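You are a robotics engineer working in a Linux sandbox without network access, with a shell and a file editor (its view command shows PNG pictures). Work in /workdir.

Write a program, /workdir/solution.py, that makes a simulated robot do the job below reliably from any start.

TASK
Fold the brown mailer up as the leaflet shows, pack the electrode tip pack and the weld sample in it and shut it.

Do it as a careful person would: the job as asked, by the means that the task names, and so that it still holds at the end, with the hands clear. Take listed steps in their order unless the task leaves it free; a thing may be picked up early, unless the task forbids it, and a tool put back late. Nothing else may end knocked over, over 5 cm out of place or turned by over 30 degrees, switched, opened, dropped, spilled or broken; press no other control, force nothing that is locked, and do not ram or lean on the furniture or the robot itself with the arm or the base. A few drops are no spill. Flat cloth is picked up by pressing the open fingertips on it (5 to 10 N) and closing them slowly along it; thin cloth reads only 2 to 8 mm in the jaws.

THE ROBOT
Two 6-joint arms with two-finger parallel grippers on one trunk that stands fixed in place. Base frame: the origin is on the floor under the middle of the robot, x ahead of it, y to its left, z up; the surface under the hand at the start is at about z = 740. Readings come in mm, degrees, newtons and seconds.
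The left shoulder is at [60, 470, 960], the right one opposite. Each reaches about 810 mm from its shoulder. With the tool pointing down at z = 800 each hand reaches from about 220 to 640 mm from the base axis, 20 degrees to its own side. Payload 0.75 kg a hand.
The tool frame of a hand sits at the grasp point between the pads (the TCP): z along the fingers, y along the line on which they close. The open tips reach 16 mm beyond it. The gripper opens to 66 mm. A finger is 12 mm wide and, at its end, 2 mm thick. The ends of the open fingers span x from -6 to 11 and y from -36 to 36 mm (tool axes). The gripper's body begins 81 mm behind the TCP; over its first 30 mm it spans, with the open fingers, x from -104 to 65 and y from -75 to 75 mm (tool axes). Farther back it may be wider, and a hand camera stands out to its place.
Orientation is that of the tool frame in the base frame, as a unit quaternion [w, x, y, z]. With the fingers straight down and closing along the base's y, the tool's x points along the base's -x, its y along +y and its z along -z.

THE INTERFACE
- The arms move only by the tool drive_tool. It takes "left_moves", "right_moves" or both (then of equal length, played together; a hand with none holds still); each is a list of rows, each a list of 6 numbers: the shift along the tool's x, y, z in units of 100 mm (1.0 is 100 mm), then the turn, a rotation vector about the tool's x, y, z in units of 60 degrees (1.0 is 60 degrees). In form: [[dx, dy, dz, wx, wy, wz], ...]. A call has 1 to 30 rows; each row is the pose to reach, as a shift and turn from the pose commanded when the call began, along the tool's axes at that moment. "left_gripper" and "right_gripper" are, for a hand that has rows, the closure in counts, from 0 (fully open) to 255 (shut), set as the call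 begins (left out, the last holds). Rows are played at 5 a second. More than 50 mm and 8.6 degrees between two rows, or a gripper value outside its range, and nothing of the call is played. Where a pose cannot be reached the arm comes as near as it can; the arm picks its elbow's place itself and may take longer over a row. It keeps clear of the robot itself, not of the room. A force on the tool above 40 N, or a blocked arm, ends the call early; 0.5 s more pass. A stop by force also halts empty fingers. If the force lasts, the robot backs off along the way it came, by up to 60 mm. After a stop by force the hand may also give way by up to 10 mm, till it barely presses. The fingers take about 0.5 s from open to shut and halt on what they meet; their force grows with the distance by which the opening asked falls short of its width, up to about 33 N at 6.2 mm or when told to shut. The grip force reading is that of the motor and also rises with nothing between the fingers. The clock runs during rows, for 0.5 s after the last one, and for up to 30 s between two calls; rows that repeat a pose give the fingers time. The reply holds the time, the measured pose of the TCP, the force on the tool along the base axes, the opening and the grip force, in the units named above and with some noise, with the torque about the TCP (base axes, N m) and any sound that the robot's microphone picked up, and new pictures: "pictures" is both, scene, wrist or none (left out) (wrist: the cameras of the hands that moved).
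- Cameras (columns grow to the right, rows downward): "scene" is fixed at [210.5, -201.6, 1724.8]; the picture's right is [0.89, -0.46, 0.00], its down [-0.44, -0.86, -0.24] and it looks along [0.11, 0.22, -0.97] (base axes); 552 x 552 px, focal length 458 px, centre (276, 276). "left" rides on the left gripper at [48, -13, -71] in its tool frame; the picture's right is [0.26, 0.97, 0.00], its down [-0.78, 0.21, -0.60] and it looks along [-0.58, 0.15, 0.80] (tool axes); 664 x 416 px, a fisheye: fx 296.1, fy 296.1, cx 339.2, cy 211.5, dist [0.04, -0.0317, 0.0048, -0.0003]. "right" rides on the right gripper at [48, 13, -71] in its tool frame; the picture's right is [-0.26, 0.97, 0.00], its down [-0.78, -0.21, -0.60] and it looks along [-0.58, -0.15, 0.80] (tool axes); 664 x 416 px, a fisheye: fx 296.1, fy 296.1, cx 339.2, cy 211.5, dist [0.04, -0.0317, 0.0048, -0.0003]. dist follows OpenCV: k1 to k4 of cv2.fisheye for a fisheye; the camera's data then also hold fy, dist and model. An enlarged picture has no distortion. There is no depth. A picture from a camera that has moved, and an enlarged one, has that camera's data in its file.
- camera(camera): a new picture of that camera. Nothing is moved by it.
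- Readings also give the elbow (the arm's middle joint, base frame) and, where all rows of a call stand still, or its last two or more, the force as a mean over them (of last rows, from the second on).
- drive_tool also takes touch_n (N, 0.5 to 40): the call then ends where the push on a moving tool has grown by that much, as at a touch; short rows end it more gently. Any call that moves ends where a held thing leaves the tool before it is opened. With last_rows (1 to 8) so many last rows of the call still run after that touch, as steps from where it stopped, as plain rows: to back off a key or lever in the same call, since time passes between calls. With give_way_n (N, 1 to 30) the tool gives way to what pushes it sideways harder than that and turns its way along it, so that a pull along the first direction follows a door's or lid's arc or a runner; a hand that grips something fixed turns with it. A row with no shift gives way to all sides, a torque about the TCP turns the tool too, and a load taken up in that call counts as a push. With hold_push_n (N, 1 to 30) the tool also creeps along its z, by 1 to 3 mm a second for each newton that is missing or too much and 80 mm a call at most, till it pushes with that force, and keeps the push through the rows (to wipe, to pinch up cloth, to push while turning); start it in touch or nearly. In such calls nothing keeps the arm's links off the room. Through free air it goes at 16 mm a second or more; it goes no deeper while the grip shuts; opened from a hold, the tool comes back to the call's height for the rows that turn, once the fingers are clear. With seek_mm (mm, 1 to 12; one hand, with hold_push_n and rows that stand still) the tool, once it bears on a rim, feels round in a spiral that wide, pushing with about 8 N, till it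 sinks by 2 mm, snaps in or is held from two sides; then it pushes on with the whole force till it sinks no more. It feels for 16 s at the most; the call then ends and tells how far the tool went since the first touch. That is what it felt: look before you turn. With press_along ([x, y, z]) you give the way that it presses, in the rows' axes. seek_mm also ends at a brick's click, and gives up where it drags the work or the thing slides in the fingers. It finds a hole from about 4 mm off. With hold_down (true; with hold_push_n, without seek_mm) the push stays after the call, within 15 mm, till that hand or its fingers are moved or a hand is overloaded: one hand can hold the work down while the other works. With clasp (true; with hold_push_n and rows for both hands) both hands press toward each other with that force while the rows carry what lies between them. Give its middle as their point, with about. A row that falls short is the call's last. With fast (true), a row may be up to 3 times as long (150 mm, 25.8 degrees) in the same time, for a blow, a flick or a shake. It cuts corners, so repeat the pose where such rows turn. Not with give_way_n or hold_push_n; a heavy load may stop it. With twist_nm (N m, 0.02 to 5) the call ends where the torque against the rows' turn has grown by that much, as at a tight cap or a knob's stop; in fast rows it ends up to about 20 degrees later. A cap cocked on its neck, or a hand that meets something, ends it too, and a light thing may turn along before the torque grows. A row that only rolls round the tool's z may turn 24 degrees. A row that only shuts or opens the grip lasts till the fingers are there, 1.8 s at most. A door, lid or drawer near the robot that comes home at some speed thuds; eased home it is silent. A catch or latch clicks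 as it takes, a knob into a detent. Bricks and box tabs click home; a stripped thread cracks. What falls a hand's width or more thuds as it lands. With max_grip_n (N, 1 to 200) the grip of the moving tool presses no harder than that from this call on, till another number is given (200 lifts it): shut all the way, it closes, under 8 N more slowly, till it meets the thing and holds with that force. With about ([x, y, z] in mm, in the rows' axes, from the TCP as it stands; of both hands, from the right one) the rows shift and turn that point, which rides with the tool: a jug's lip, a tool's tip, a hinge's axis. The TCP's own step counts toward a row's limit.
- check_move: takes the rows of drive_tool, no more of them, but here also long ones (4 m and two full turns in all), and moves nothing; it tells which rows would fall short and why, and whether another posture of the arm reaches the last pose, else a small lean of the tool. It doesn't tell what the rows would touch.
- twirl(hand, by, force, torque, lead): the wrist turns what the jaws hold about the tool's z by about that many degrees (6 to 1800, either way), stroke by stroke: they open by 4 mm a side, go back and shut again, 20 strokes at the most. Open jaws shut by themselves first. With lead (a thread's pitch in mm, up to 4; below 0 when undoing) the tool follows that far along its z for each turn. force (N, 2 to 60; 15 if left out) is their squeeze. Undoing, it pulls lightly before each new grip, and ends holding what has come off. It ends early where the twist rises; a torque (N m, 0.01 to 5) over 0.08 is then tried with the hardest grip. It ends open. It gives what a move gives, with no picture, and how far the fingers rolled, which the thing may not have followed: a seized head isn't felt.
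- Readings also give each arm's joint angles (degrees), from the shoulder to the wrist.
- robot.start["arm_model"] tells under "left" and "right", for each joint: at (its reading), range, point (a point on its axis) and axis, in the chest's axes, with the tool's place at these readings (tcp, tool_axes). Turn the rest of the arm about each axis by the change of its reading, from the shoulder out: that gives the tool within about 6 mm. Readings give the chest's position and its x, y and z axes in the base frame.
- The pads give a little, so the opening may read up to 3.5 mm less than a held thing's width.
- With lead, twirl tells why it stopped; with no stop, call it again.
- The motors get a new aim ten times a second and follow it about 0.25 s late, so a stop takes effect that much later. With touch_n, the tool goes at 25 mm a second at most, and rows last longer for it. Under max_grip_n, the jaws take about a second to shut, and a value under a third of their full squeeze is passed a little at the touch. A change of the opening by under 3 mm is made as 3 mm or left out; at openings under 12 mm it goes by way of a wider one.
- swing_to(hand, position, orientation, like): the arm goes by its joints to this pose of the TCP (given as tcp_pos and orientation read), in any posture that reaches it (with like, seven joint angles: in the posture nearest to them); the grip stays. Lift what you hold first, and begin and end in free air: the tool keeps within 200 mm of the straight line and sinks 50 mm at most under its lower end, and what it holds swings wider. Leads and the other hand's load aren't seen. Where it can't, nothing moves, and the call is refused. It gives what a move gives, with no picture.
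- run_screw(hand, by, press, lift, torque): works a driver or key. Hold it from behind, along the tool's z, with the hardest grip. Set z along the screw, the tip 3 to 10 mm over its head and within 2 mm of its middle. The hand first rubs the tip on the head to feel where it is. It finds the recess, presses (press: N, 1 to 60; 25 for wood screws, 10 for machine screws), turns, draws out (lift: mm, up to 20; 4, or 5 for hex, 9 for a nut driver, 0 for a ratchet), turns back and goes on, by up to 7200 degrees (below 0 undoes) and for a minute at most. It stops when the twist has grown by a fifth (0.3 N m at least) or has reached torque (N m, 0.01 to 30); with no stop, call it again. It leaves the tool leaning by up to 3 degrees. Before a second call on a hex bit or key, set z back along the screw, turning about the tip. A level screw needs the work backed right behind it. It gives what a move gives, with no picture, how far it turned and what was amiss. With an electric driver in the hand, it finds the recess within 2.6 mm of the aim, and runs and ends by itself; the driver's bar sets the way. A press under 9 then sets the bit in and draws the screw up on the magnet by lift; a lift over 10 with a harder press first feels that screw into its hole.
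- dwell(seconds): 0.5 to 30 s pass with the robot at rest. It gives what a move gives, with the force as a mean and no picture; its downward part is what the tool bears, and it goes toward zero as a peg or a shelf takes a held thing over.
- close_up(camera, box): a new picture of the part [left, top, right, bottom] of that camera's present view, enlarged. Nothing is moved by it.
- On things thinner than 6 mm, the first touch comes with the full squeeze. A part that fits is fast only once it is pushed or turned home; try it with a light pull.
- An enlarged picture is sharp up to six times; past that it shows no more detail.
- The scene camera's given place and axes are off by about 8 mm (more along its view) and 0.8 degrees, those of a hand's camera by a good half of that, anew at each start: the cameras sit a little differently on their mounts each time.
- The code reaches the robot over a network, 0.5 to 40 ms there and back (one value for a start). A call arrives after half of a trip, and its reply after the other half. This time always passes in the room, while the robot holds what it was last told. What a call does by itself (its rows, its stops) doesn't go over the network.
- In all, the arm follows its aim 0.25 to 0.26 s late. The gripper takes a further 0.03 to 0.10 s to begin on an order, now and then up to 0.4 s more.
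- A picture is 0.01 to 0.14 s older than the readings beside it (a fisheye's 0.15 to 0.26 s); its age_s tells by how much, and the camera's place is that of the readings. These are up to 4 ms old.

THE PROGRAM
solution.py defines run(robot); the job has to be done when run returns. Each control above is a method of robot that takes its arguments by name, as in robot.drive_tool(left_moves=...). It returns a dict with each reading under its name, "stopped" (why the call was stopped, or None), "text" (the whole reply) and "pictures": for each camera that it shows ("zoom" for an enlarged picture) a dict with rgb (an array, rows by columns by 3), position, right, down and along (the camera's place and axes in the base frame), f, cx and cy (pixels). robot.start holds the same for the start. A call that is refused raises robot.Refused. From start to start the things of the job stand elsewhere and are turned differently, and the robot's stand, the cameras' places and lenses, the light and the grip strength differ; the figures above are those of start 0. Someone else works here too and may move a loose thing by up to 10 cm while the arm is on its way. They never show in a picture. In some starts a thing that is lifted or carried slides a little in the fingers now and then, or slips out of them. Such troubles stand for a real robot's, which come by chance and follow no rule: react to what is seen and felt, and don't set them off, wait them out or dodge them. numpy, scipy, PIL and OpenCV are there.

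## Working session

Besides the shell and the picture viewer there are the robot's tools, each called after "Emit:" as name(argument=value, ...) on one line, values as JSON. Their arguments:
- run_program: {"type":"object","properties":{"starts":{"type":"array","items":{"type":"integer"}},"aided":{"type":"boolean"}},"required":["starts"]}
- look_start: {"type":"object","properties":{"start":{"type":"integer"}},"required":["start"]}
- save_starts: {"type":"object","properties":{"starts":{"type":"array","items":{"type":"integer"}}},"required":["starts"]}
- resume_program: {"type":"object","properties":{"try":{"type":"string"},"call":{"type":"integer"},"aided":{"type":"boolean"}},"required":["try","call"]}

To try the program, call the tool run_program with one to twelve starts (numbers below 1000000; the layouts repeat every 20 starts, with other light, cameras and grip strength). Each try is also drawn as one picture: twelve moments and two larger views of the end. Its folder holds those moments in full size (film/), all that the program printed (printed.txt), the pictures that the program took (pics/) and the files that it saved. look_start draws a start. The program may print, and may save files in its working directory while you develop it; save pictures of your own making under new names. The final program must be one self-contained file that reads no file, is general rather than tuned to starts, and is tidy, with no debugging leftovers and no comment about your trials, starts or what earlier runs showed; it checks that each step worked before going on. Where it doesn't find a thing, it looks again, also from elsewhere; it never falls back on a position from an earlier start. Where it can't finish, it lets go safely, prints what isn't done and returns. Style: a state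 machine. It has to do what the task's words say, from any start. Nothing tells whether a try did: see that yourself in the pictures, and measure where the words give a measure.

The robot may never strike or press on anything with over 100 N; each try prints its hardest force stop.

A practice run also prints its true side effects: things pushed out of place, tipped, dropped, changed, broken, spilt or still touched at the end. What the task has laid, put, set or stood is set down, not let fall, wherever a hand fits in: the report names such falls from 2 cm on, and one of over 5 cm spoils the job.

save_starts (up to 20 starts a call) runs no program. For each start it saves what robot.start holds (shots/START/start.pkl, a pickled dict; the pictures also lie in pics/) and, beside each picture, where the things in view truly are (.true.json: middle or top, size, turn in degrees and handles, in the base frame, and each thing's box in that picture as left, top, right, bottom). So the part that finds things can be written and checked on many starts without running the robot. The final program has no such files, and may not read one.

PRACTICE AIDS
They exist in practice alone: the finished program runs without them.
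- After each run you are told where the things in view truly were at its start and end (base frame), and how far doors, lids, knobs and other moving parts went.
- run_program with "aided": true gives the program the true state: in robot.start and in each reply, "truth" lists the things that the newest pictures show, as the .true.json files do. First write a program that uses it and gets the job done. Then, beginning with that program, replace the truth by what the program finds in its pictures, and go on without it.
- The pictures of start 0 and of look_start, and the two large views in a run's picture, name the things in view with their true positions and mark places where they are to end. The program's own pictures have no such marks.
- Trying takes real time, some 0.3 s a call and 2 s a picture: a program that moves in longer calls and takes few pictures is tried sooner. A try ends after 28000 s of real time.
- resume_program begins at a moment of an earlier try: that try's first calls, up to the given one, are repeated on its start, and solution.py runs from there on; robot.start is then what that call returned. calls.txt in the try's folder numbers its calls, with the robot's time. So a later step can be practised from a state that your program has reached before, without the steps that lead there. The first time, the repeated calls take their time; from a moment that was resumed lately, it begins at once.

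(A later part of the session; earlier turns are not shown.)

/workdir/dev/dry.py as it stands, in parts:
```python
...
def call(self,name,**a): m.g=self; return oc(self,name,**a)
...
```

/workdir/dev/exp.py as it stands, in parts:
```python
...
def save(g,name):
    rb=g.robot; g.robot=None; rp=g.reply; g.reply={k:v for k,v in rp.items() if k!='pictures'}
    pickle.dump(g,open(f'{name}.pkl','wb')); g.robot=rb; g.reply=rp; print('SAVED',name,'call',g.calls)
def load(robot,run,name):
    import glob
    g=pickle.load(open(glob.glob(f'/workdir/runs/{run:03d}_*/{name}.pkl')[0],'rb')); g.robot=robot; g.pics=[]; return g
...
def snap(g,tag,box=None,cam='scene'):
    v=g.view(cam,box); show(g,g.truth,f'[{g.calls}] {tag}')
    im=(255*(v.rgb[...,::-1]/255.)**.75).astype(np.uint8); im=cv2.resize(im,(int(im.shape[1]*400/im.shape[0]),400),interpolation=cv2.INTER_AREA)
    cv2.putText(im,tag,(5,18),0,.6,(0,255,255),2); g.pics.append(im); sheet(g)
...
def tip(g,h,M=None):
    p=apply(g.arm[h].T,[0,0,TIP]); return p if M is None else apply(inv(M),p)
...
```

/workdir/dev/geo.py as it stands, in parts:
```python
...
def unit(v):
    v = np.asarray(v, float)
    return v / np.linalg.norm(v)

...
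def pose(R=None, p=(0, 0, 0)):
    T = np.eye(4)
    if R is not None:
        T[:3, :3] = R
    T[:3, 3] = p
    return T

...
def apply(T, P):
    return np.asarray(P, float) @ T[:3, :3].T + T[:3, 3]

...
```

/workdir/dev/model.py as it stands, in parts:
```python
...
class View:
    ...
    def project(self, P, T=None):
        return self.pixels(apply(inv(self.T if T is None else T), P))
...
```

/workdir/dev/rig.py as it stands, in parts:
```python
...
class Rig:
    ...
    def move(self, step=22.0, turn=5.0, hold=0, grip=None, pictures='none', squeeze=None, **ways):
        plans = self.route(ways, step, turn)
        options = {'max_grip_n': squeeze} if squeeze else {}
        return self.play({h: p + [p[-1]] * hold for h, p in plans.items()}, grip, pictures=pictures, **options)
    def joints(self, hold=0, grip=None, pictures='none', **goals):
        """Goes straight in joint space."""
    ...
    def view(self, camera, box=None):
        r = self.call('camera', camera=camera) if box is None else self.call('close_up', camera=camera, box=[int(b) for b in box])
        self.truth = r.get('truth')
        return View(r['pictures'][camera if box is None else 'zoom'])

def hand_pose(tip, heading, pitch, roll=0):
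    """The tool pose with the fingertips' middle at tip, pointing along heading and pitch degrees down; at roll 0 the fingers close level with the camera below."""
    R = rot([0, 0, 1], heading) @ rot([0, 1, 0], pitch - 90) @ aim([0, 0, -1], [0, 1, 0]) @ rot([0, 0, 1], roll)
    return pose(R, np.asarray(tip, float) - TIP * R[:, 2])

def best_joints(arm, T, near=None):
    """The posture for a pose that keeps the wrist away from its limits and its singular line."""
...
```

Emit:
resume_program(try="009_start1", call=19, aided=true)

```text
start 1: the program ran to its end; ended at 87 s after 13 calls; force stops 0; side effects: lab mailer is still touched; picture: runs/012_start1/film.png
truly, at the start (base frame, mm): brown mailer middle [335.0, -42.0, 741.0], turned -93.0 degrees; electrode tip pack middle [312.0, -290.0, 748.0], turned -22.0 degrees; brown mailer inside top [339.0, -42.0, 743.0], turned -93.0 degrees; weld sample middle [484.0, 195.0, 748.0], turned 118.0 degrees; brown mailer right back ear middle [404.0, -145.0, 741.0], turned to 0.0 degrees (shut 90.0, open 0.0); brown mailer right inner wall middle [327.0, -218.0, 741.0], turned to -0.0 degrees (shut 90.0, open 0.0); brown mailer right wall top middle [328.0, -187.0, 741.0], turned to -0.0 degrees (shut 90.0, open 0.0); brown mailer right lid wing middle [480.0, -142.0, 741.0], turned to 0.0 degrees (shut 90.0, open 0.0); brown mailer right outer wall middle [330.0, -154.0, 741.0], turned to -0.0 degrees (shut 90.0, open 0.0); brown mailer back wall middle [411.0, -45.0, 741.0], turned to -0.0 degrees (shut 90.0, open 0.0); brown mailer lid middle [484.0, -49.0, 741.0], turned to -0.0 degrees (shut 90.0, open 0.0); brown mailer right front ear middle [257.0, -138.0, 741.0], turned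 to -0.0 degrees (shut 90.0, open 0.0); brown mailer tuck flap middle [554.0, -52.0, 741.0], turned to -0.0 degrees (shut 90.0, open 0.0); brown mailer left front ear middle [266.0, 61.0, 741.0], turned to -0.0 degrees (shut 90.0, open 0.0); brown mailer left outer wall middle [340.0, 71.0, 741.0], turned to -0.0 degrees (shut 90.0, open 0.0); brown mailer left wall top middle [342.0, 103.0, 741.0], turned to -0.0 degrees (shut 90.0, open 0.0)
truly, at the end (base frame, mm): brown mailer middle [335.0, -43.0, 741.0], turned -93.0 degrees; electrode tip pack middle [312.0, -290.0, 748.0], turned -22.0 degrees; brown mailer inside top [339.0, -43.0, 743.0], turned -93.0 degrees; weld sample middle [484.0, 195.0, 748.0], turned 118.0 degrees; brown mailer right outer wall middle [329.0, -155.0, 742.0], turned to 0.1 degrees (shut 90.0, open 0.0); brown mailer right wall top middle [327.0, -187.0, 742.0], turned to -0.0 degrees (shut 90.0, open 0.0); brown mailer right back ear middle [403.0, -147.0, 742.0], turned to 0.1 degrees (shut 90.0, open 0.0); brown mailer left inner wall middle [346.0, 128.0, 758.0], turned to 33.5 degrees (shut 90.0, open 0.0); brown mailer right front ear middle [256.0, -138.0, 742.0], turned to 0.0 degrees (shut 90.0, open 0.0); brown mailer left wall top middle [344.0, 102.0, 742.0], turned to 1.2 degrees (shut 90.0, open 0.0); brown mailer right inner wall middle [325.0, -219.0, 742.0], turned to -0.0 degrees (shut 90.0, open 0.0); brown mailer back wall middle [411.0, -47.0, 742.0], turned to 0.0 degrees (shut 90.0, open 0.0); brown mailer left outer wall middle [342.0, 70.0, 741.0], turned to -0.0 degrees (shut 90.0, open 0.0); brown mailer front wall middle [260.0, -38.0, 742.0], turned to 0.0 degrees (shut 90.0, open 0.0); brown mailer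 left back ear middle [415.0, 53.0, 742.0], turned to 0.0 degrees (shut 90.0, open 0.0); brown mailer left front ear middle [268.0, 61.0, 742.0], turned to -0.0 degrees (shut 90.0, open 0.0)
truly, parts that move: brown mailer right back ear turns from 90 (shut) to 0 (open) degrees: 0 at the start, 0 to 0.1 on the way, 0.1 at the end; brown mailer right inner wall turns from 90 (shut) to 0 (open) degrees: -0 at the start, -0 to -0 on the way, -0 at the end; brown mailer right wall top turns from 90 (shut) to 0 (open) degrees: -0 at the start, -0 to -0 on the way, -0 at the end; brown mailer right lid wing turns from 90 (shut) to 0 (open) degrees: 0 at the start, 0 to 0 on the way, 0 at the end; brown mailer right outer wall turns from 90 (shut) to 0 (open) degrees: -0 at the start, -0 to 0.1 on the way, 0.1 at the end; brown mailer back wall turns from 90 (shut) to 0 (open) degrees: -0 at the start, -0 to 0.1 on the way, 0 at the end; brown mailer lid turns from 90 (shut) to 0 (open) degrees: -0 at the start, -0 to -0 on the way, 0 at the end; brown mailer right front ear turns from 90 (shut) to 0 (open) degrees: -0 at the start, -0 to -0 on the way, 0 at the end
down [-209.2   25.9   -0.2] [-10.1  10.    7.1] 65.9 0.0
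pre [-203.2   27.9   -0.3] [-10.7  17.2  10.6] 65.9 0.7
30 [-199.3   28.2   21.8] [-2.  10.4 -4.8] 65.9 0.5
[24] 30 M=[336.0, -42.0, 741.0],-93.0,0 Linnerwall=11 Lwalltop=11
[25] 30 M=[336.0, -42.0, 741.0],-93.0,0 Linnerwall=11 Lwalltop=11
75 [-163.2   30.1   54.1] [-7.5 14.1  9.6] 65.9 0.2
[27] 75 M=[336.0, -42.0, 741.0],-93.0,0 Linnerwall=72 Lwalltop=2
[28] 75 M=[336.0, -42.0, 741.0],-93.0,0 Linnerwall=72 Lwalltop=2
[30] rel M=[336.0, -42.0, 741.0],-93.0,0 Linnerwall=34 Lwalltop=1
[32] rel+10 M=[335.0, -43.0, 741.0],-93.0,0 Linnerwall=34 Lwalltop=1
SAVED end call 32
```

View /workdir/view/a.png

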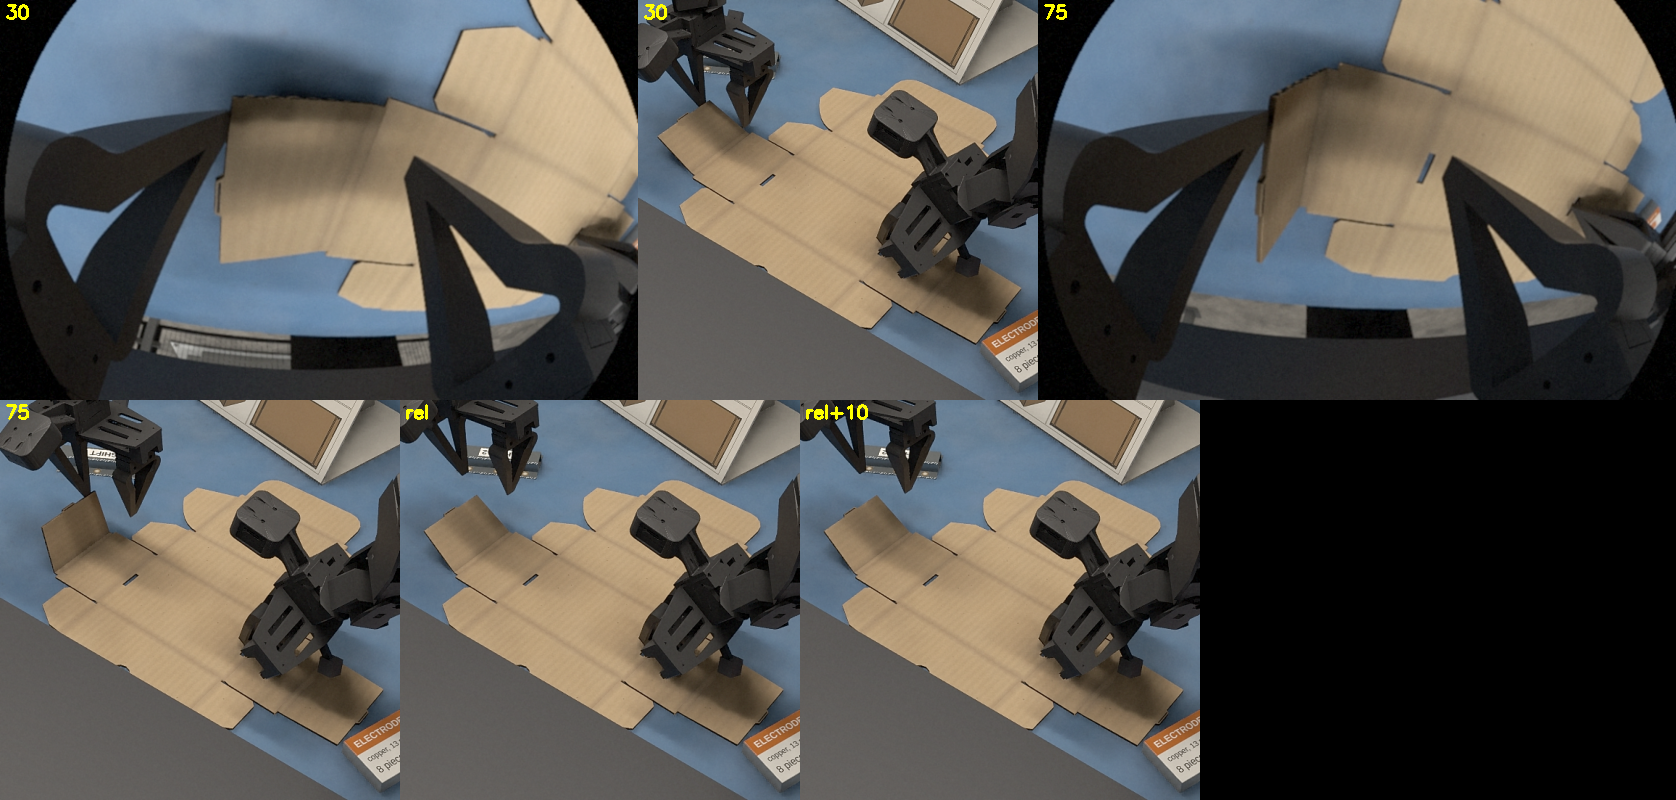

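```bash
cd /workdir; cat > solution.py <<'E'
import sys; sys.path.insert(0,'/workdir/dev')
from exp import *
def run(robot):
    g=load(robot,12,'end'); M=g.M
    B=[160,200,460,500]
    W=lambda x,y,z: apply(M,[x,y,z])
    R=g.arm['right']; L=g.arm['left']
    def low(x,z,pitch=70): return hand_pose(W(x,0,z),-93,pitch,90)
    def arc(a,r=44,pitch=70,off=3): 
        a=np.radians(a); return low(-148.1-r*np.cos(a)-off*np.sin(a),1.3+r*np.sin(a)-off*np.cos(a),pitch)
    g.move(left=low(-215,70),grip={'left':0}); g.move(left=[low(-215,20,50),arc(30,pitch=50)])
    for a in (90,110,130,150,170):
        g.move(left=[arc(b,pitch=min(80,max(50,b-20))) for b in range(40 if a==90 else 50,a+1,10)],step=10,hold=1); print(tip(g,'left',M),L.force); snap(g,f'at {a}',B)
        g.move(left=[arc(b,pitch=min(80,max(50,b-20))) for b in range(a,30,-10)],step=14); snap(g,f'after {a}',B)
    g.call('dwell',seconds=20); snap(g,f'20 s later',B)
    save(g,'end')
E
```

```text
(no output)
```

Emit:
resume_program(try="012_start1", call=32, aided=true)

```text
start 1: the program ran to its end; ended at 143 s after 24 calls; force stops 0; side effects: lab mailer is still touched; picture: runs/013_start1/film.png
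truly, at the start (base frame, mm): brown mailer middle [335.0, -42.0, 741.0], turned -93.0 degrees; electrode tip pack middle [312.0, -290.0, 748.0], turned -22.0 degrees; brown mailer inside top [339.0, -42.0, 743.0], turned -93.0 degrees; weld sample middle [484.0, 195.0, 748.0], turned 118.0 degrees; brown mailer right back ear middle [404.0, -145.0, 741.0], turned to 0.0 degrees (shut 90.0, open 0.0); brown mailer right inner wall middle [327.0, -218.0, 741.0], turned to -0.0 degrees (shut 90.0, open 0.0); brown mailer right wall top middle [328.0, -187.0, 741.0], turned to -0.0 degrees (shut 90.0, open 0.0); brown mailer right lid wing middle [480.0, -142.0, 741.0], turned to 0.0 degrees (shut 90.0, open 0.0); brown mailer right outer wall middle [330.0, -154.0, 741.0], turned to -0.0 degrees (shut 90.0, open 0.0); brown mailer back wall middle [411.0, -45.0, 741.0], turned to -0.0 degrees (shut 90.0, open 0.0); brown mailer lid middle [484.0, -49.0, 741.0], turned to -0.0 degrees (shut 90.0, open 0.0); brown mailer right front ear middle [257.0, -138.0, 741.0], turned to -0.0 degrees (shut 90.0, open 0.0); brown mailer tuck flap middle [554.0, -52.0, 741.0], turned to -0.0 degrees (shut 90.0, open 0.0); brown mailer left front ear middle [266.0, 61.0, 741.0], turned to -0.0 degrees (shut 90.0, open 0.0); brown mailer left outer wall middle [340.0, 71.0, 741.0], turned to -0.0 degrees (shut 90.0, open 0.0); brown mailer left wall top middle [342.0, 103.0, 741.0], turned to -0.0 degrees (shut 90.0, open 0.0)
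truly, at the end (base frame, mm): brown mailer middle [334.0, -43.0, 741.0], turned -94.0 degrees; electrode tip pack middle [312.0, -290.0, 748.0], turned -22.0 degrees; brown mailer inside top [338.0, -44.0, 743.0], turned -94.0 degrees; weld sample middle [484.0, 195.0, 748.0], turned 118.0 degrees; brown mailer right outer wall middle [327.0, -156.0, 742.0], turned to 0.1 degrees (shut 90.0, open 0.0); brown mailer left inner wall middle [344.0, 108.0, 770.0], turned to 81.7 degrees (shut 90.0, open 0.0); brown mailer left wall top middle [343.0, 101.0, 742.0], turned to 1.4 degrees (shut 90.0, open 0.0); brown mailer right wall top middle [325.0, -188.0, 742.0], turned to -0.0 degrees (shut 90.0, open 0.0); brown mailer right back ear middle [402.0, -148.0, 742.0], turned to 0.1 degrees (shut 90.0, open 0.0); brown mailer right front ear middle [254.0, -139.0, 742.0], turned to 0.1 degrees (shut 90.0, open 0.0); brown mailer left outer wall middle [341.0, 69.0, 742.0], turned to 0.2 degrees (shut 90.0, open 0.0); brown mailer right inner wall middle [323.0, -219.0, 742.0], turned to -0.0 degrees (shut 90.0, open 0.0); brown mailer back wall middle [410.0, -48.0, 741.0], turned to 0.0 degrees (shut 90.0, open 0.0); brown mailer front wall middle [259.0, -39.0, 742.0], turned to 0.0 degrees (shut 90.0, open 0.0); brown mailer left front ear middle [267.0, 61.0, 742.0], turned to -0.0 degrees (shut 90.0, open 0.0); brown mailer left back ear middle [414.0, 52.0, 742.0], turned to 0.0 degrees (shut 90.0, open 0.0)
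truly, parts that move: brown mailer right back ear turns from 90 (shut) to 0 (open) degrees: 0 at the start, 0 to 0.1 on the way, 0.1 at the end; brown mailer right inner wall turns from 90 (shut) to 0 (open) degrees: -0 at the start, -0 to -0 on the way, -0 at the end; brown mailer right wall top turns from 90 (shut) to 0 (open) degrees: -0 at the start, -0 to -0 on the way, -0 at the end; brown mailer right lid wing turns from 90 (shut) to 0 (open) degrees: 0 at the start, 0 to 0 on the way, 0 at the end; brown mailer right outer wall turns from 90 (shut) to 0 (open) degrees: -0 at the start, -0 to 0.1 on the way, 0.1 at the end; brown mailer back wall turns from 90 (shut) to 0 (open) degrees: -0 at the start, -0 to 0.1 on the way, 0 at the end; brown mailer lid turns from 90 (shut) to 0 (open) degrees: -0 at the start, -0 to -0 on the way, 0 at the end; brown mailer right front ear turns from 90 (shut) to 0 (open) degrees: -0 at the start, -0 to 0.1 on the way, 0.1 at the end
[-151.9    1.4   45.7] [-7.2  8.5  2.3]
[36] at 90 M=[335.0, -43.0, 741.0],-93.0,0 Linnerwall=76 Louterwall=2 Lwalltop=10
[38] after 90 M=[335.0, -43.0, 741.0],-93.0,0 Linnerwall=42 Louterwall=2 Lwalltop=2
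[-137.8    1.3   44.1] [-7.  11.5  2. ]
[40] at 110 M=[335.0, -43.0, 741.0],-93.0,0 Linnerwall=94 Louterwall=1 Lwalltop=10
[42] after 110 M=[335.0, -43.0, 741.0],-93.0,0 Linnerwall=47 Lwalltop=1
[-122.7    1.4   36.5] [-8.1 11.7  2. ]
[44] at 130 M=[335.0, -43.0, 741.0],-93.0,0 Linnerwall=118 Louterwall=1 Lwalltop=9
[46] after 130 M=[335.0, -43.0, 741.0],-93.0,0 Linnerwall=60 Lwalltop=1
[-111.5    1.2   25. ] [-7.4 11.1  3.5]
[48] at 150 M=[335.0, -43.0, 741.0],-93.0,0 Linnerwall=141 Lwalltop=9
[50] after 150 M=[335.0, -43.0, 741.0],-93.0,0 Linnerwall=72 Lwalltop=1
[-105.6    1.9   12.6] [-7.8  9.7  5.7]
[52] at 170 M=[335.0, -43.0, 741.0],-93.0,0 Linnerwall=155 Lwalltop=14
[54] after 170 M=[335.0, -43.0, 741.0],-93.0,0 Linnerwall=82 Lwalltop=1
[56] 20 s later M=[334.0, -43.0, 741.0],-94.0,0 Linnerwall=82 Lwalltop=1
SAVED end call 56
```

View /workdir/view/a.png

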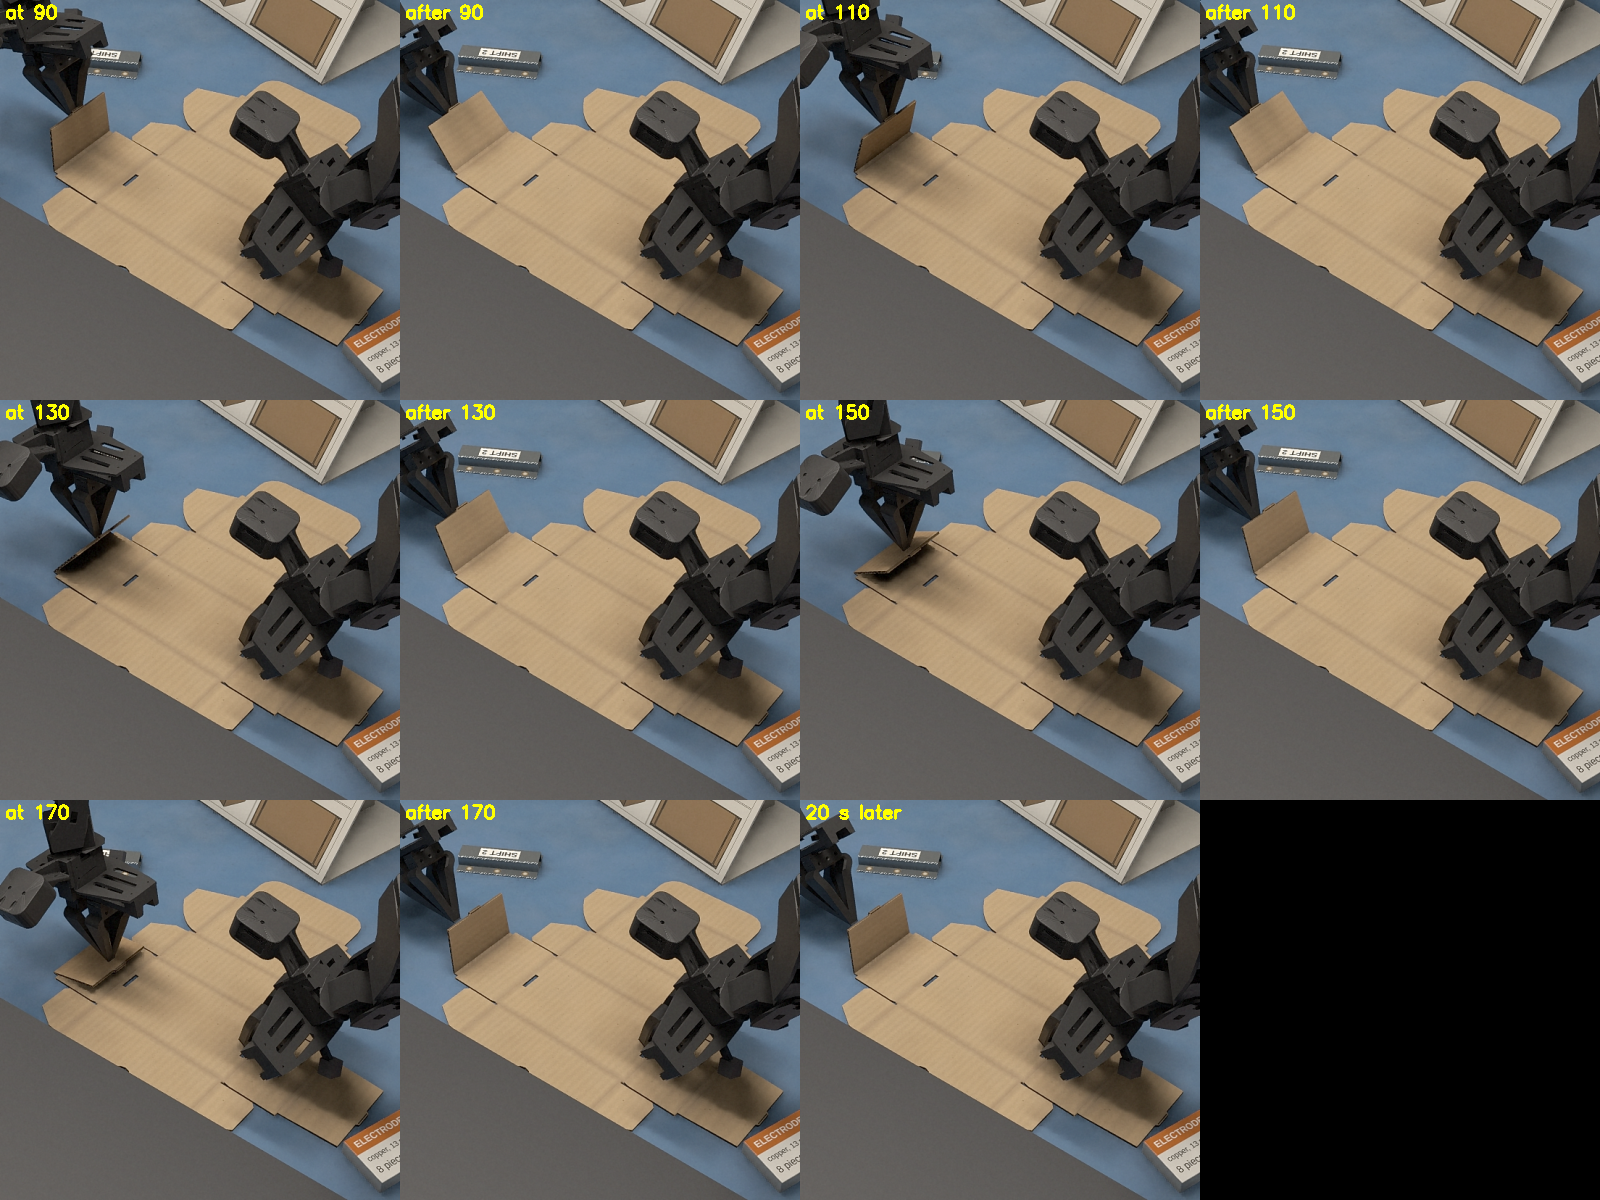

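View /workdir/view/rect.png

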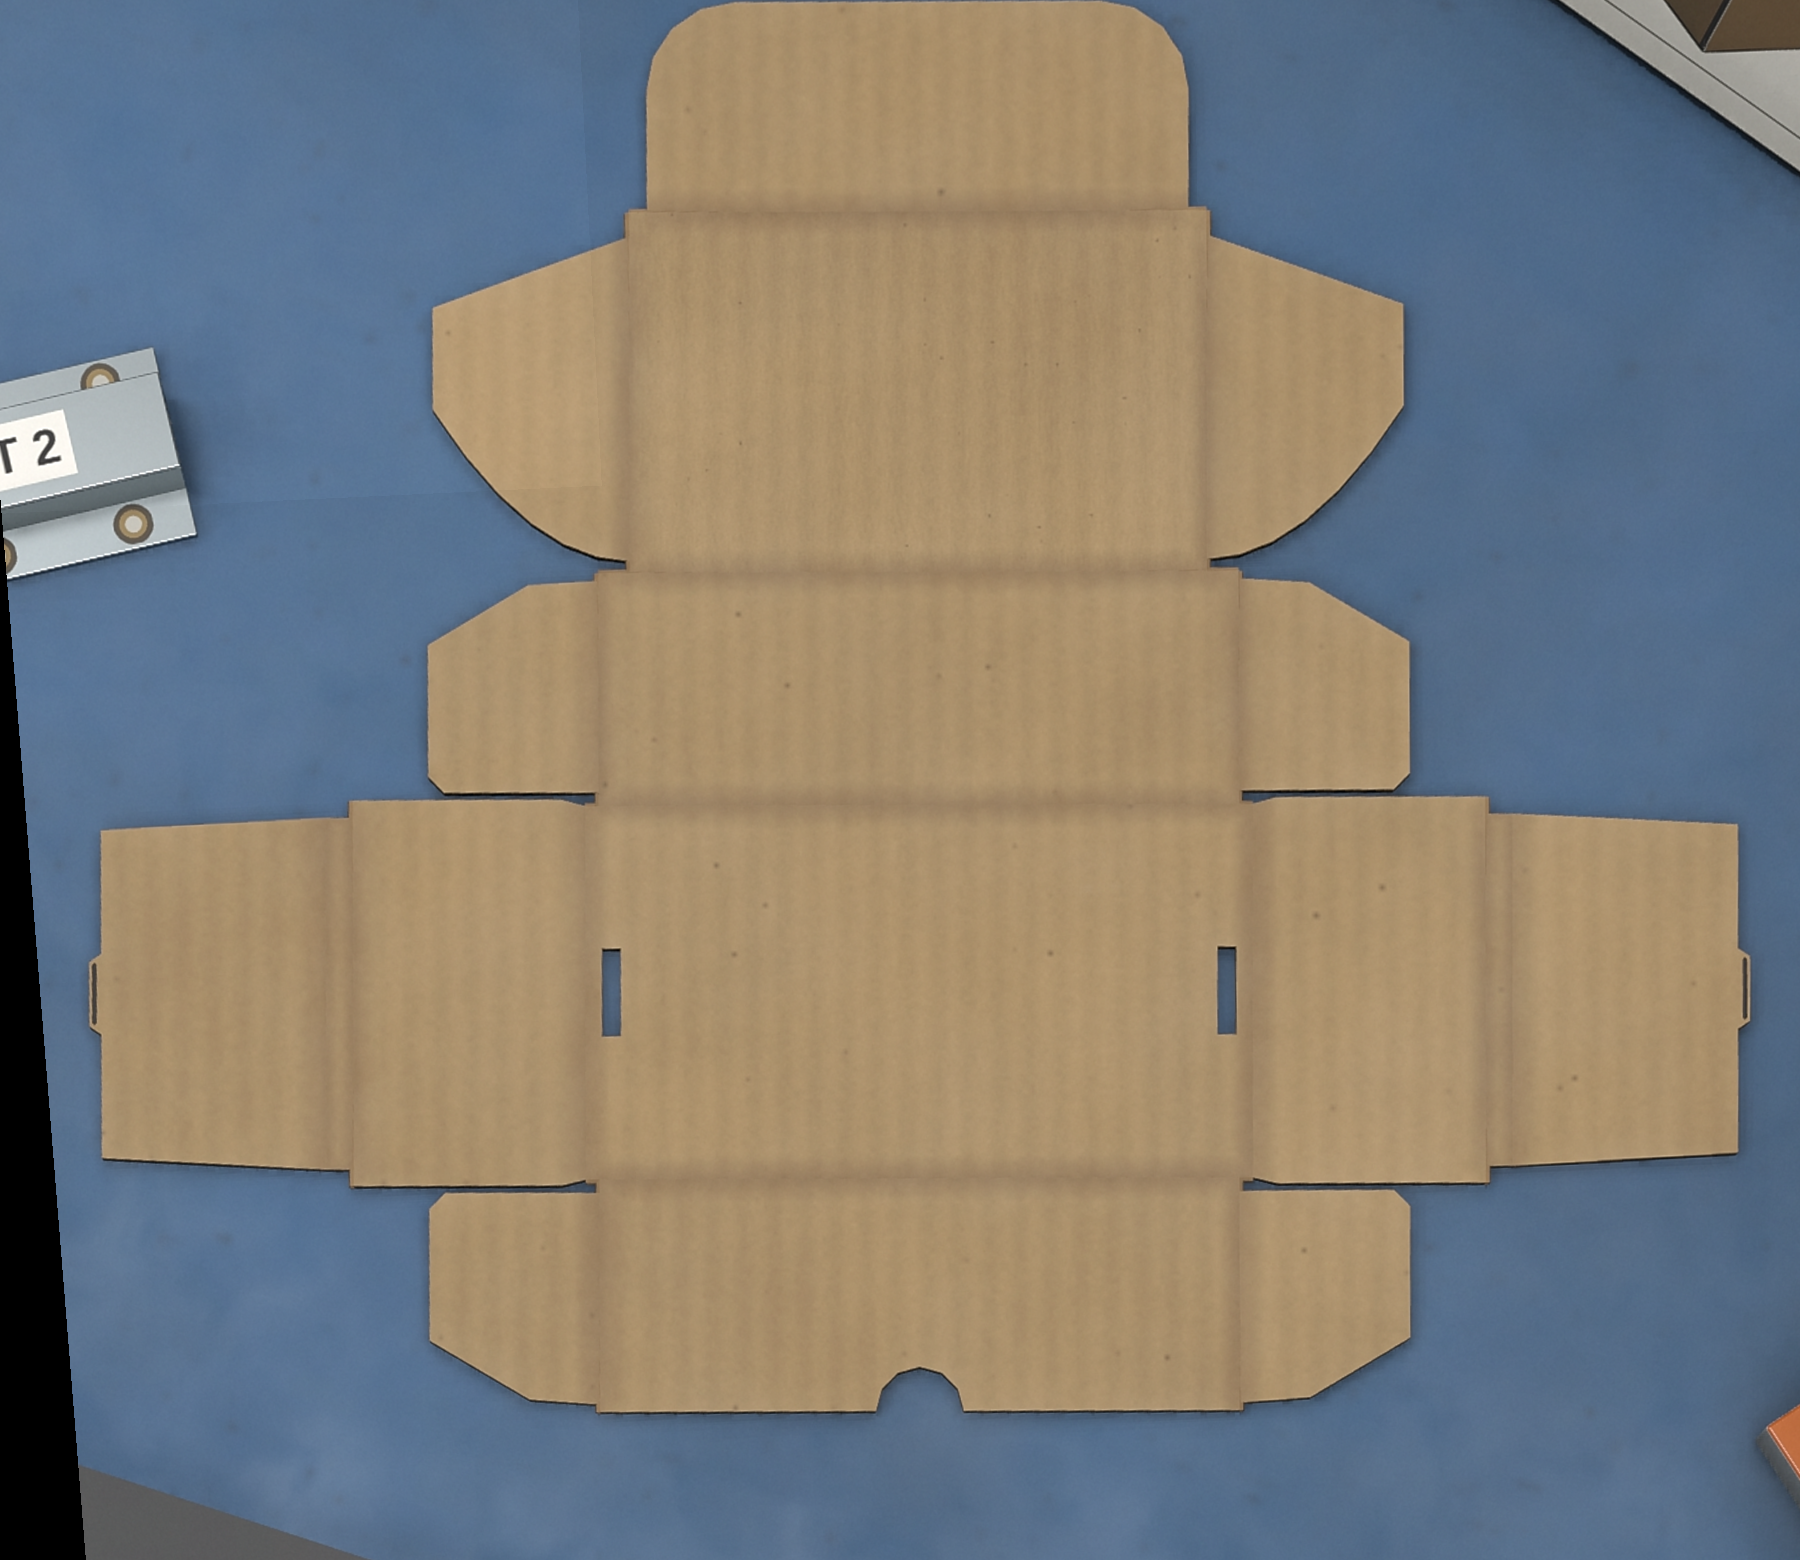

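```bash
cd /workdir; cat dev/an2.py; python3 - <<'E'
import json
for n in range(20):
    t={x['name']:x for x in json.load(open(f'shots/{n}/pics/000_scene.true.json'))['things']}
    for c in ('left','right'):
        for x in json.load(open(f'shots/{n}/pics/000_{c}.true.json'))['things']: t.setdefault(x['name'],x)
    print(n,*[(k[:6],t[k]['centre'][:2],t[k]['yaw']) for k in ('brown mailer','electrode tip pack','weld sample') if k in t])
E
```

```text
from geo import *
import json,glob,collections
np.set_printoptions(precision=2,suppress=True,linewidth=200)
D=collections.defaultdict(lambda: collections.defaultdict(list))
for i in range(20):
    T={}
    for c in ['scene','left','right']:
        for t in json.load(open(f'../shots/{i}/pics/000_{c}.true.json'))['things']: T.setdefault(t['name'],t)
    m=T['brown mailer']; c=np.array(m['centre']); yaw=m['yaw']
    # refine yaw using far panels
    num=0;den=0
    for n,t in T.items():
        for key,ang in (('inner wall',0),('wall top',0),('lid',90),('tuck flap',90)):
            if n.endswith(key):
                a=ang+(180 if 'left' in n else 0); v=np.array(t['centre'])-c; w=v@v
                num+=w*((np.degrees(np.arctan2(v[1],v[0]))-a-yaw+180)%360-180); den+=w
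    if den: yaw+=num/den
    M=inv(pose(rot([0,0,1],yaw),[c[0],c[1],740]))
    for n,t in T.items():
        if 'mailer' not in n: continue
        for k in('centre','pivot','top'):
            if k in t: D[n][k].append(apply(M,t[k]))
        if 'handles' in t: D[n]['h'].append(apply(M,t['handles'][0]))
for n in sorted(D): print(n[13:],{k:(np.mean(v,0),len(v)) for k,v in D[n].items()})
0 ('brown ', [438.0, 52.0], -159.0) ('electr', [382.0, -266.0], -143.0) ('weld s', [363.0, 298.0], -150.0)
1 ('brown ', [335.0, -42.0], -93.0) ('electr', [312.0, -290.0], -22.0) ('weld s', [484.0, 195.0], 118.0)
2 ('brown ', [363.0, 127.0], 38.0) ('electr', [400.0, -275.0], -136.0) ('weld s', [440.0, 329.0], 46.0)
3 ('brown ', [336.0, -30.0], -12.0) ('electr', [292.0, -233.0], 71.0) ('weld s', [392.0, 254.0], 14.0)
4 ('brown ', [433.0, 127.0], -34.0) ('electr', [249.0, -223.0], -62.0) ('weld s', [353.0, 367.0], 144.0)
5 ('brown ', [295.0, 46.0], 32.0) ('electr', [230.0, -263.0], -20.0) ('weld s', [404.0, 325.0], -52.0)
6 ('brown ', [439.0, 70.0], -24.0) ('electr', [306.0, -263.0], -79.0) ('weld s', [322.0, 284.0], -125.0)
7 ('brown ', [368.0, -54.0], -72.0) ('electr', [318.0, -338.0], 52.0) ('weld s', [415.0, 208.0], -59.0)
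8 ('brown ', [381.0, 1.0], -121.0) ('electr', [359.0, -276.0], -173.0) ('weld s', [481.0, 359.0], 69.0)
9 ('brown ', [415.0, -40.0], 49.0) ('electr', [441.0, -331.0], -23.0) ('weld s', [364.0, 338.0], 158.0)
10 ('brown ', [340.0, -81.0], -173.0) ('electr', [325.0, -380.0], 165.0) ('weld s', [327.0, 190.0], -128.0)
11 ('brown ', [454.0, -147.0], -135.0) ('electr', [405.0, -434.0], -163.0) ('weld s', [371.0, 121.0], -140.0)
12 ('brown ', [414.0, -108.0], -29.0) ('electr', [336.0, -269.0], 140.0) ('weld s', [519.0, 236.0], 34.0)
13 ('brown ', [366.0, 210.0], -146.0) ('electr', [414.0, -87.0], -7.0) ('weld s', [418.0, 428.0], -150.0)
14 ('brown ', [361.0, -31.0], -25.0) ('electr', [344.0, -313.0], -14.0) ('weld s', [493.0, 258.0], -154.0)
15 ('brown ', [380.0, -81.0], -122.0) ('electr', [370.0, -326.0], 176.0) ('weld s', [339.0, 205.0], 117.0)
16 ('brown ', [330.0, 90.0], -170.0) ('electr', [297.0, -230.0], -178.0) ('weld s', [362.0, 414.0], 175.0)
17 ('brown ', [346.0, -14.0], 38.0) ('electr', [290.0, -347.0], 172.0) ('weld s', [359.0, 239.0], -53.0)
18 ('brown ', [366.0, 131.0], -77.0) ('electr', [379.0, -223.0], 161.0) ('weld s', [496.0, 355.0], -111.0)
19 ('brown ', [380.0, 157.0], -113.0) ('electr', [461.0, -301.0], -13.0) ('weld s', [371.0, 424.0], 120.0)
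```

```bash
cd /workdir/dev; cat > maps.py <<'E'
from exp import *
import json
ims=[]
xs=np.arange(900,50,-2.2); ys=np.arange(550,-550,-2.2)
P=np.stack([*np.meshgrid(xs,ys,indexing='ij'),np.full((len(xs),len(ys)),740.)],-1)
px=lambda p:np.round(np.stack([(550-p[...,1])/2.2,(900-p[...,0])/2.2],-1)).astype(np.int32)
for n in range(20):
    s=pickle.load(open(f'../shots/{n}/start.pkl','rb')); v=View(s['pictures']['scene'])
    uv=v.project(P).astype('f4'); im=cv2.remap(v.rgb[...,::-1].copy(),uv[...,0],uv[...,1],cv2.INTER_LINEAR)
    im=(255*(im/255.)**.7).astype(np.uint8)
    C=pose(rot([0,0,1],-90),[350,0,740])
    for _,_,_,poly in PANELS.values(): cv2.polylines(im,[px(apply(C,np.c_[np.array(poly),np.zeros(len(poly))]))],True,(0,255,0),1)
    for x in range(100,900,100): cv2.putText(im,str(x),(0,int((900-x)/2.2)+4),0,.35,(0,255,255),1)
    cv2.putText(im,str(n),(40,20),0,.7,(0,0,255),2); ims.append(im)
cv2.imwrite('../view/maps.png',np.vstack([np.hstack(ims[i:i+4]) for i in range(0,20,4)]))
E
python3 maps.py
```

```text
(no output)
```

View /workdir/view/maps.png

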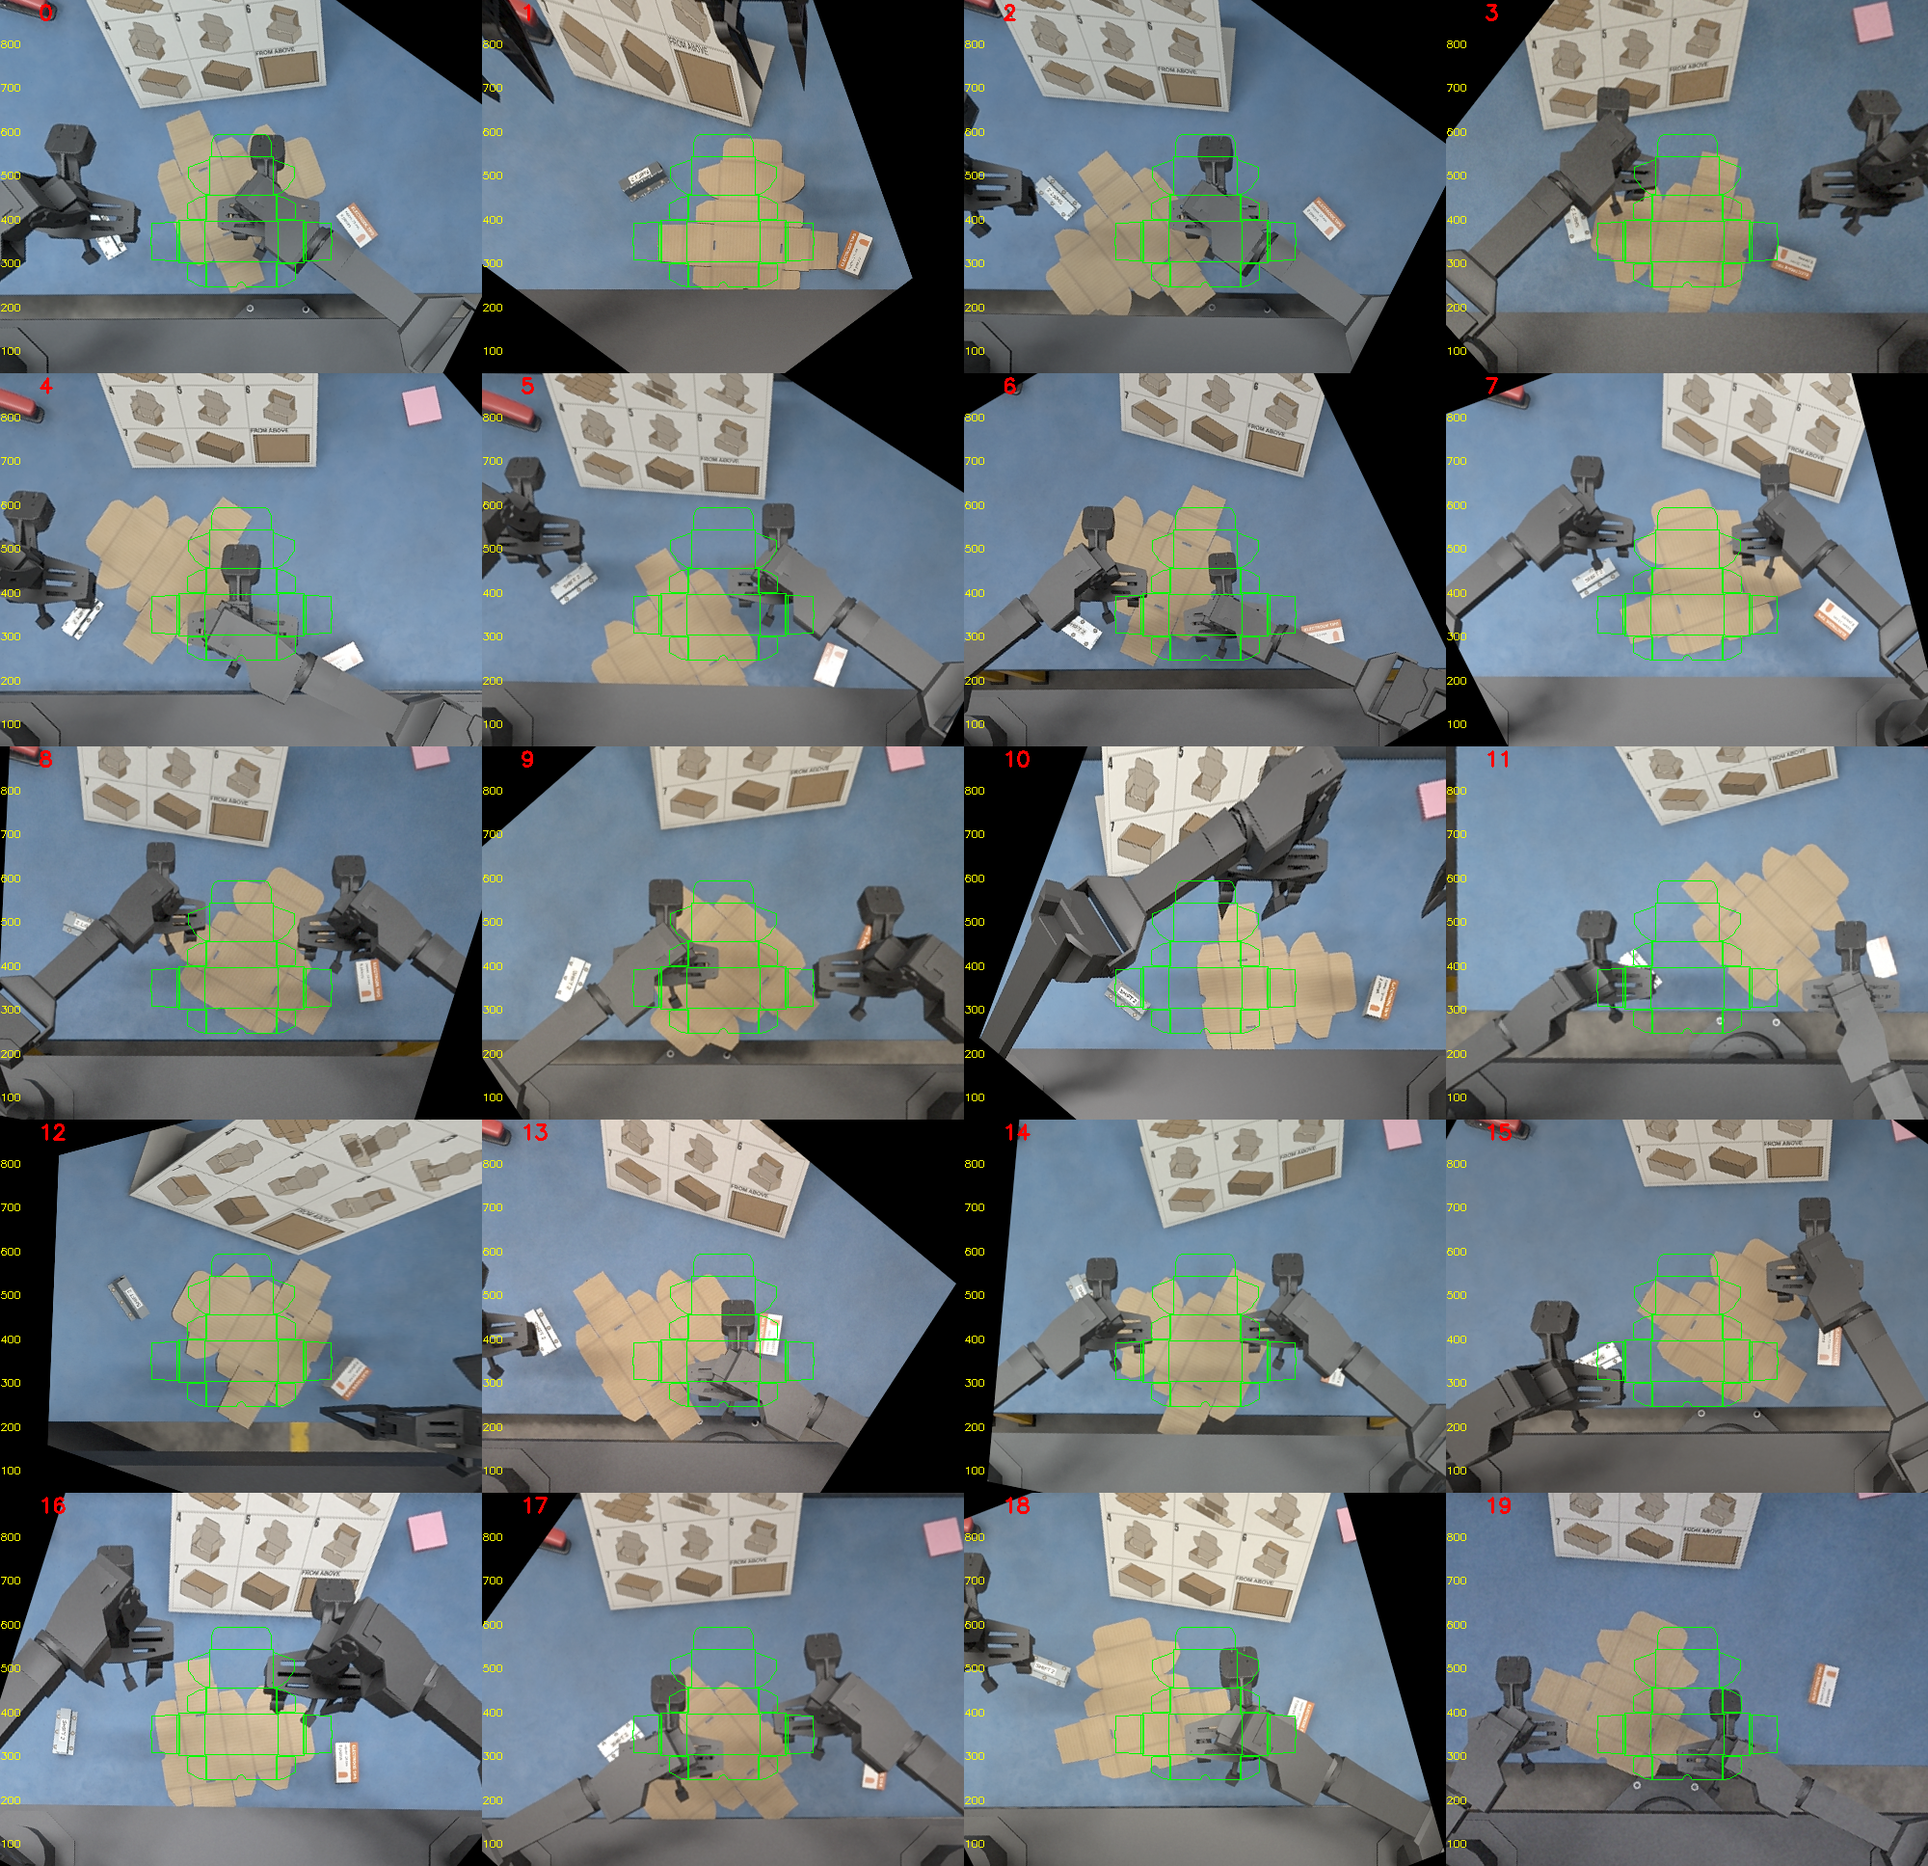

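```bash
cd /workdir; cat > solution.py <<'E'
import sys; sys.path.insert(0,'/workdir/dev')
from exp import *
def run(robot):
    g=load(robot,13,'end'); M=g.M
    B=[160,200,460,500]
    W=lambda x,y,z: apply(M,[x,y,z])
    R=g.arm['right']; L=g.arm['left']
    def low(x,z,pitch=70): return hand_pose(W(x,0,z),-93,pitch,90)
    def arc(a,r=44,pitch=70,off=3): 
        a=np.radians(a); return low(-148.1-r*np.cos(a)-off*np.sin(a),1.3+r*np.sin(a)-off*np.cos(a),pitch)
    g.move(left=[arc(b,pitch=min(80,max(50,b-20))) for b in range(50,191,10)],step=10,hold=1); print(tip(g,'left',M),L.force); snap(g,f'at 190',B)
    g.move(left=[arc(b,pitch=min(80,max(50,b-20))) for b in range(180,60,-10)],step=14); snap(g,f'after',B)
    g.move(left=[low(-170,75,80),low(-125,75,90),arc(110,off=-4,pitch=90)])
    for a in (60,30,0):
        g.move(left=[arc(b,off=-4,pitch=90) for b in range(100,a-1,-10)],step=12,hold=1); snap(g,f'back {a}',B)
        g.move(left=[arc(b,off=-4,pitch=90) for b in range(a,111,10)],step=14); snap(g,f'after back {a}',B)
    g.move(left=low(-130,120,80))
    R.push=np.array([0,0,-10.]); g.move(right=R.goal); R.push=None
    g.move(right=pose(None,[0,0,80])@R.goal)
    g.joints(right=best_joints(R,hand_pose([330,-400,930],0,90)))
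    V=[]
    c=np.array([-224.7,-434.3,1433.8]); p=np.array([380,-80,900.]); d=unit(p-c)
    z=unit(np.cross(d,[1,-.3,0])); z*=-np.sign(z[2])
    for y,op in ((np.cross(z,d),66),(np.cross(z,d),0),(d,0)):
        T=pose(aim(z,y),p)
        try: q=best_joints(L,T)
        except Trouble: T=pose(aim(z,-y),p); q=best_joints(L,T)
        g.joints(left=q,grip={'left':op},hold=3)
        v0=g.view('scene'); u=v0.project(apply(L.T,[0,0,-85]))
        v=g.view('scene',[u[0]-105,u[1]-105,u[0]+105,u[1]+105]); V.append((v,L.T,op))
    pickle.dump(V,open('sil.pkl','wb'))
E
cd dev; python3 dry.py 2>&1 | tail
```

```text
    with contextlib.redirect_stdout(buf): runpy.run_path('/workdir/solution.py')['run'](m)
                                          ~~~~~~~~~~~~~~~~~~~~~~~~~~~~~~~~~~~~~~~~~~~~~^^^
  File "/workdir/solution.py", line 13, in run
    g.move(left=[low(-170,75,80),low(-125,75,90),arc(110,off=-4,pitch=90)])
    ~~~~~~^^^^^^^^^^^^^^^^^^^^^^^^^^^^^^^^^^^^^^^^^^^^^^^^^^^^^^^^^^^^^^^^^
  File "/workdir/dev/rig.py", line 108, in move
    plans = self.route(ways, step, turn)
  File "/workdir/dev/rig.py", line 104, in route
    raise Trouble(f'the {h} hand cannot reach {w[k][:3, 3].round()} (joints {q.round()}, short by {err:.0f})')
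rig.Trouble: the left hand cannot reach [342.  83. 831.] (joints [  51.   30.   92. -174.  -56.   47.], short by 10)
```

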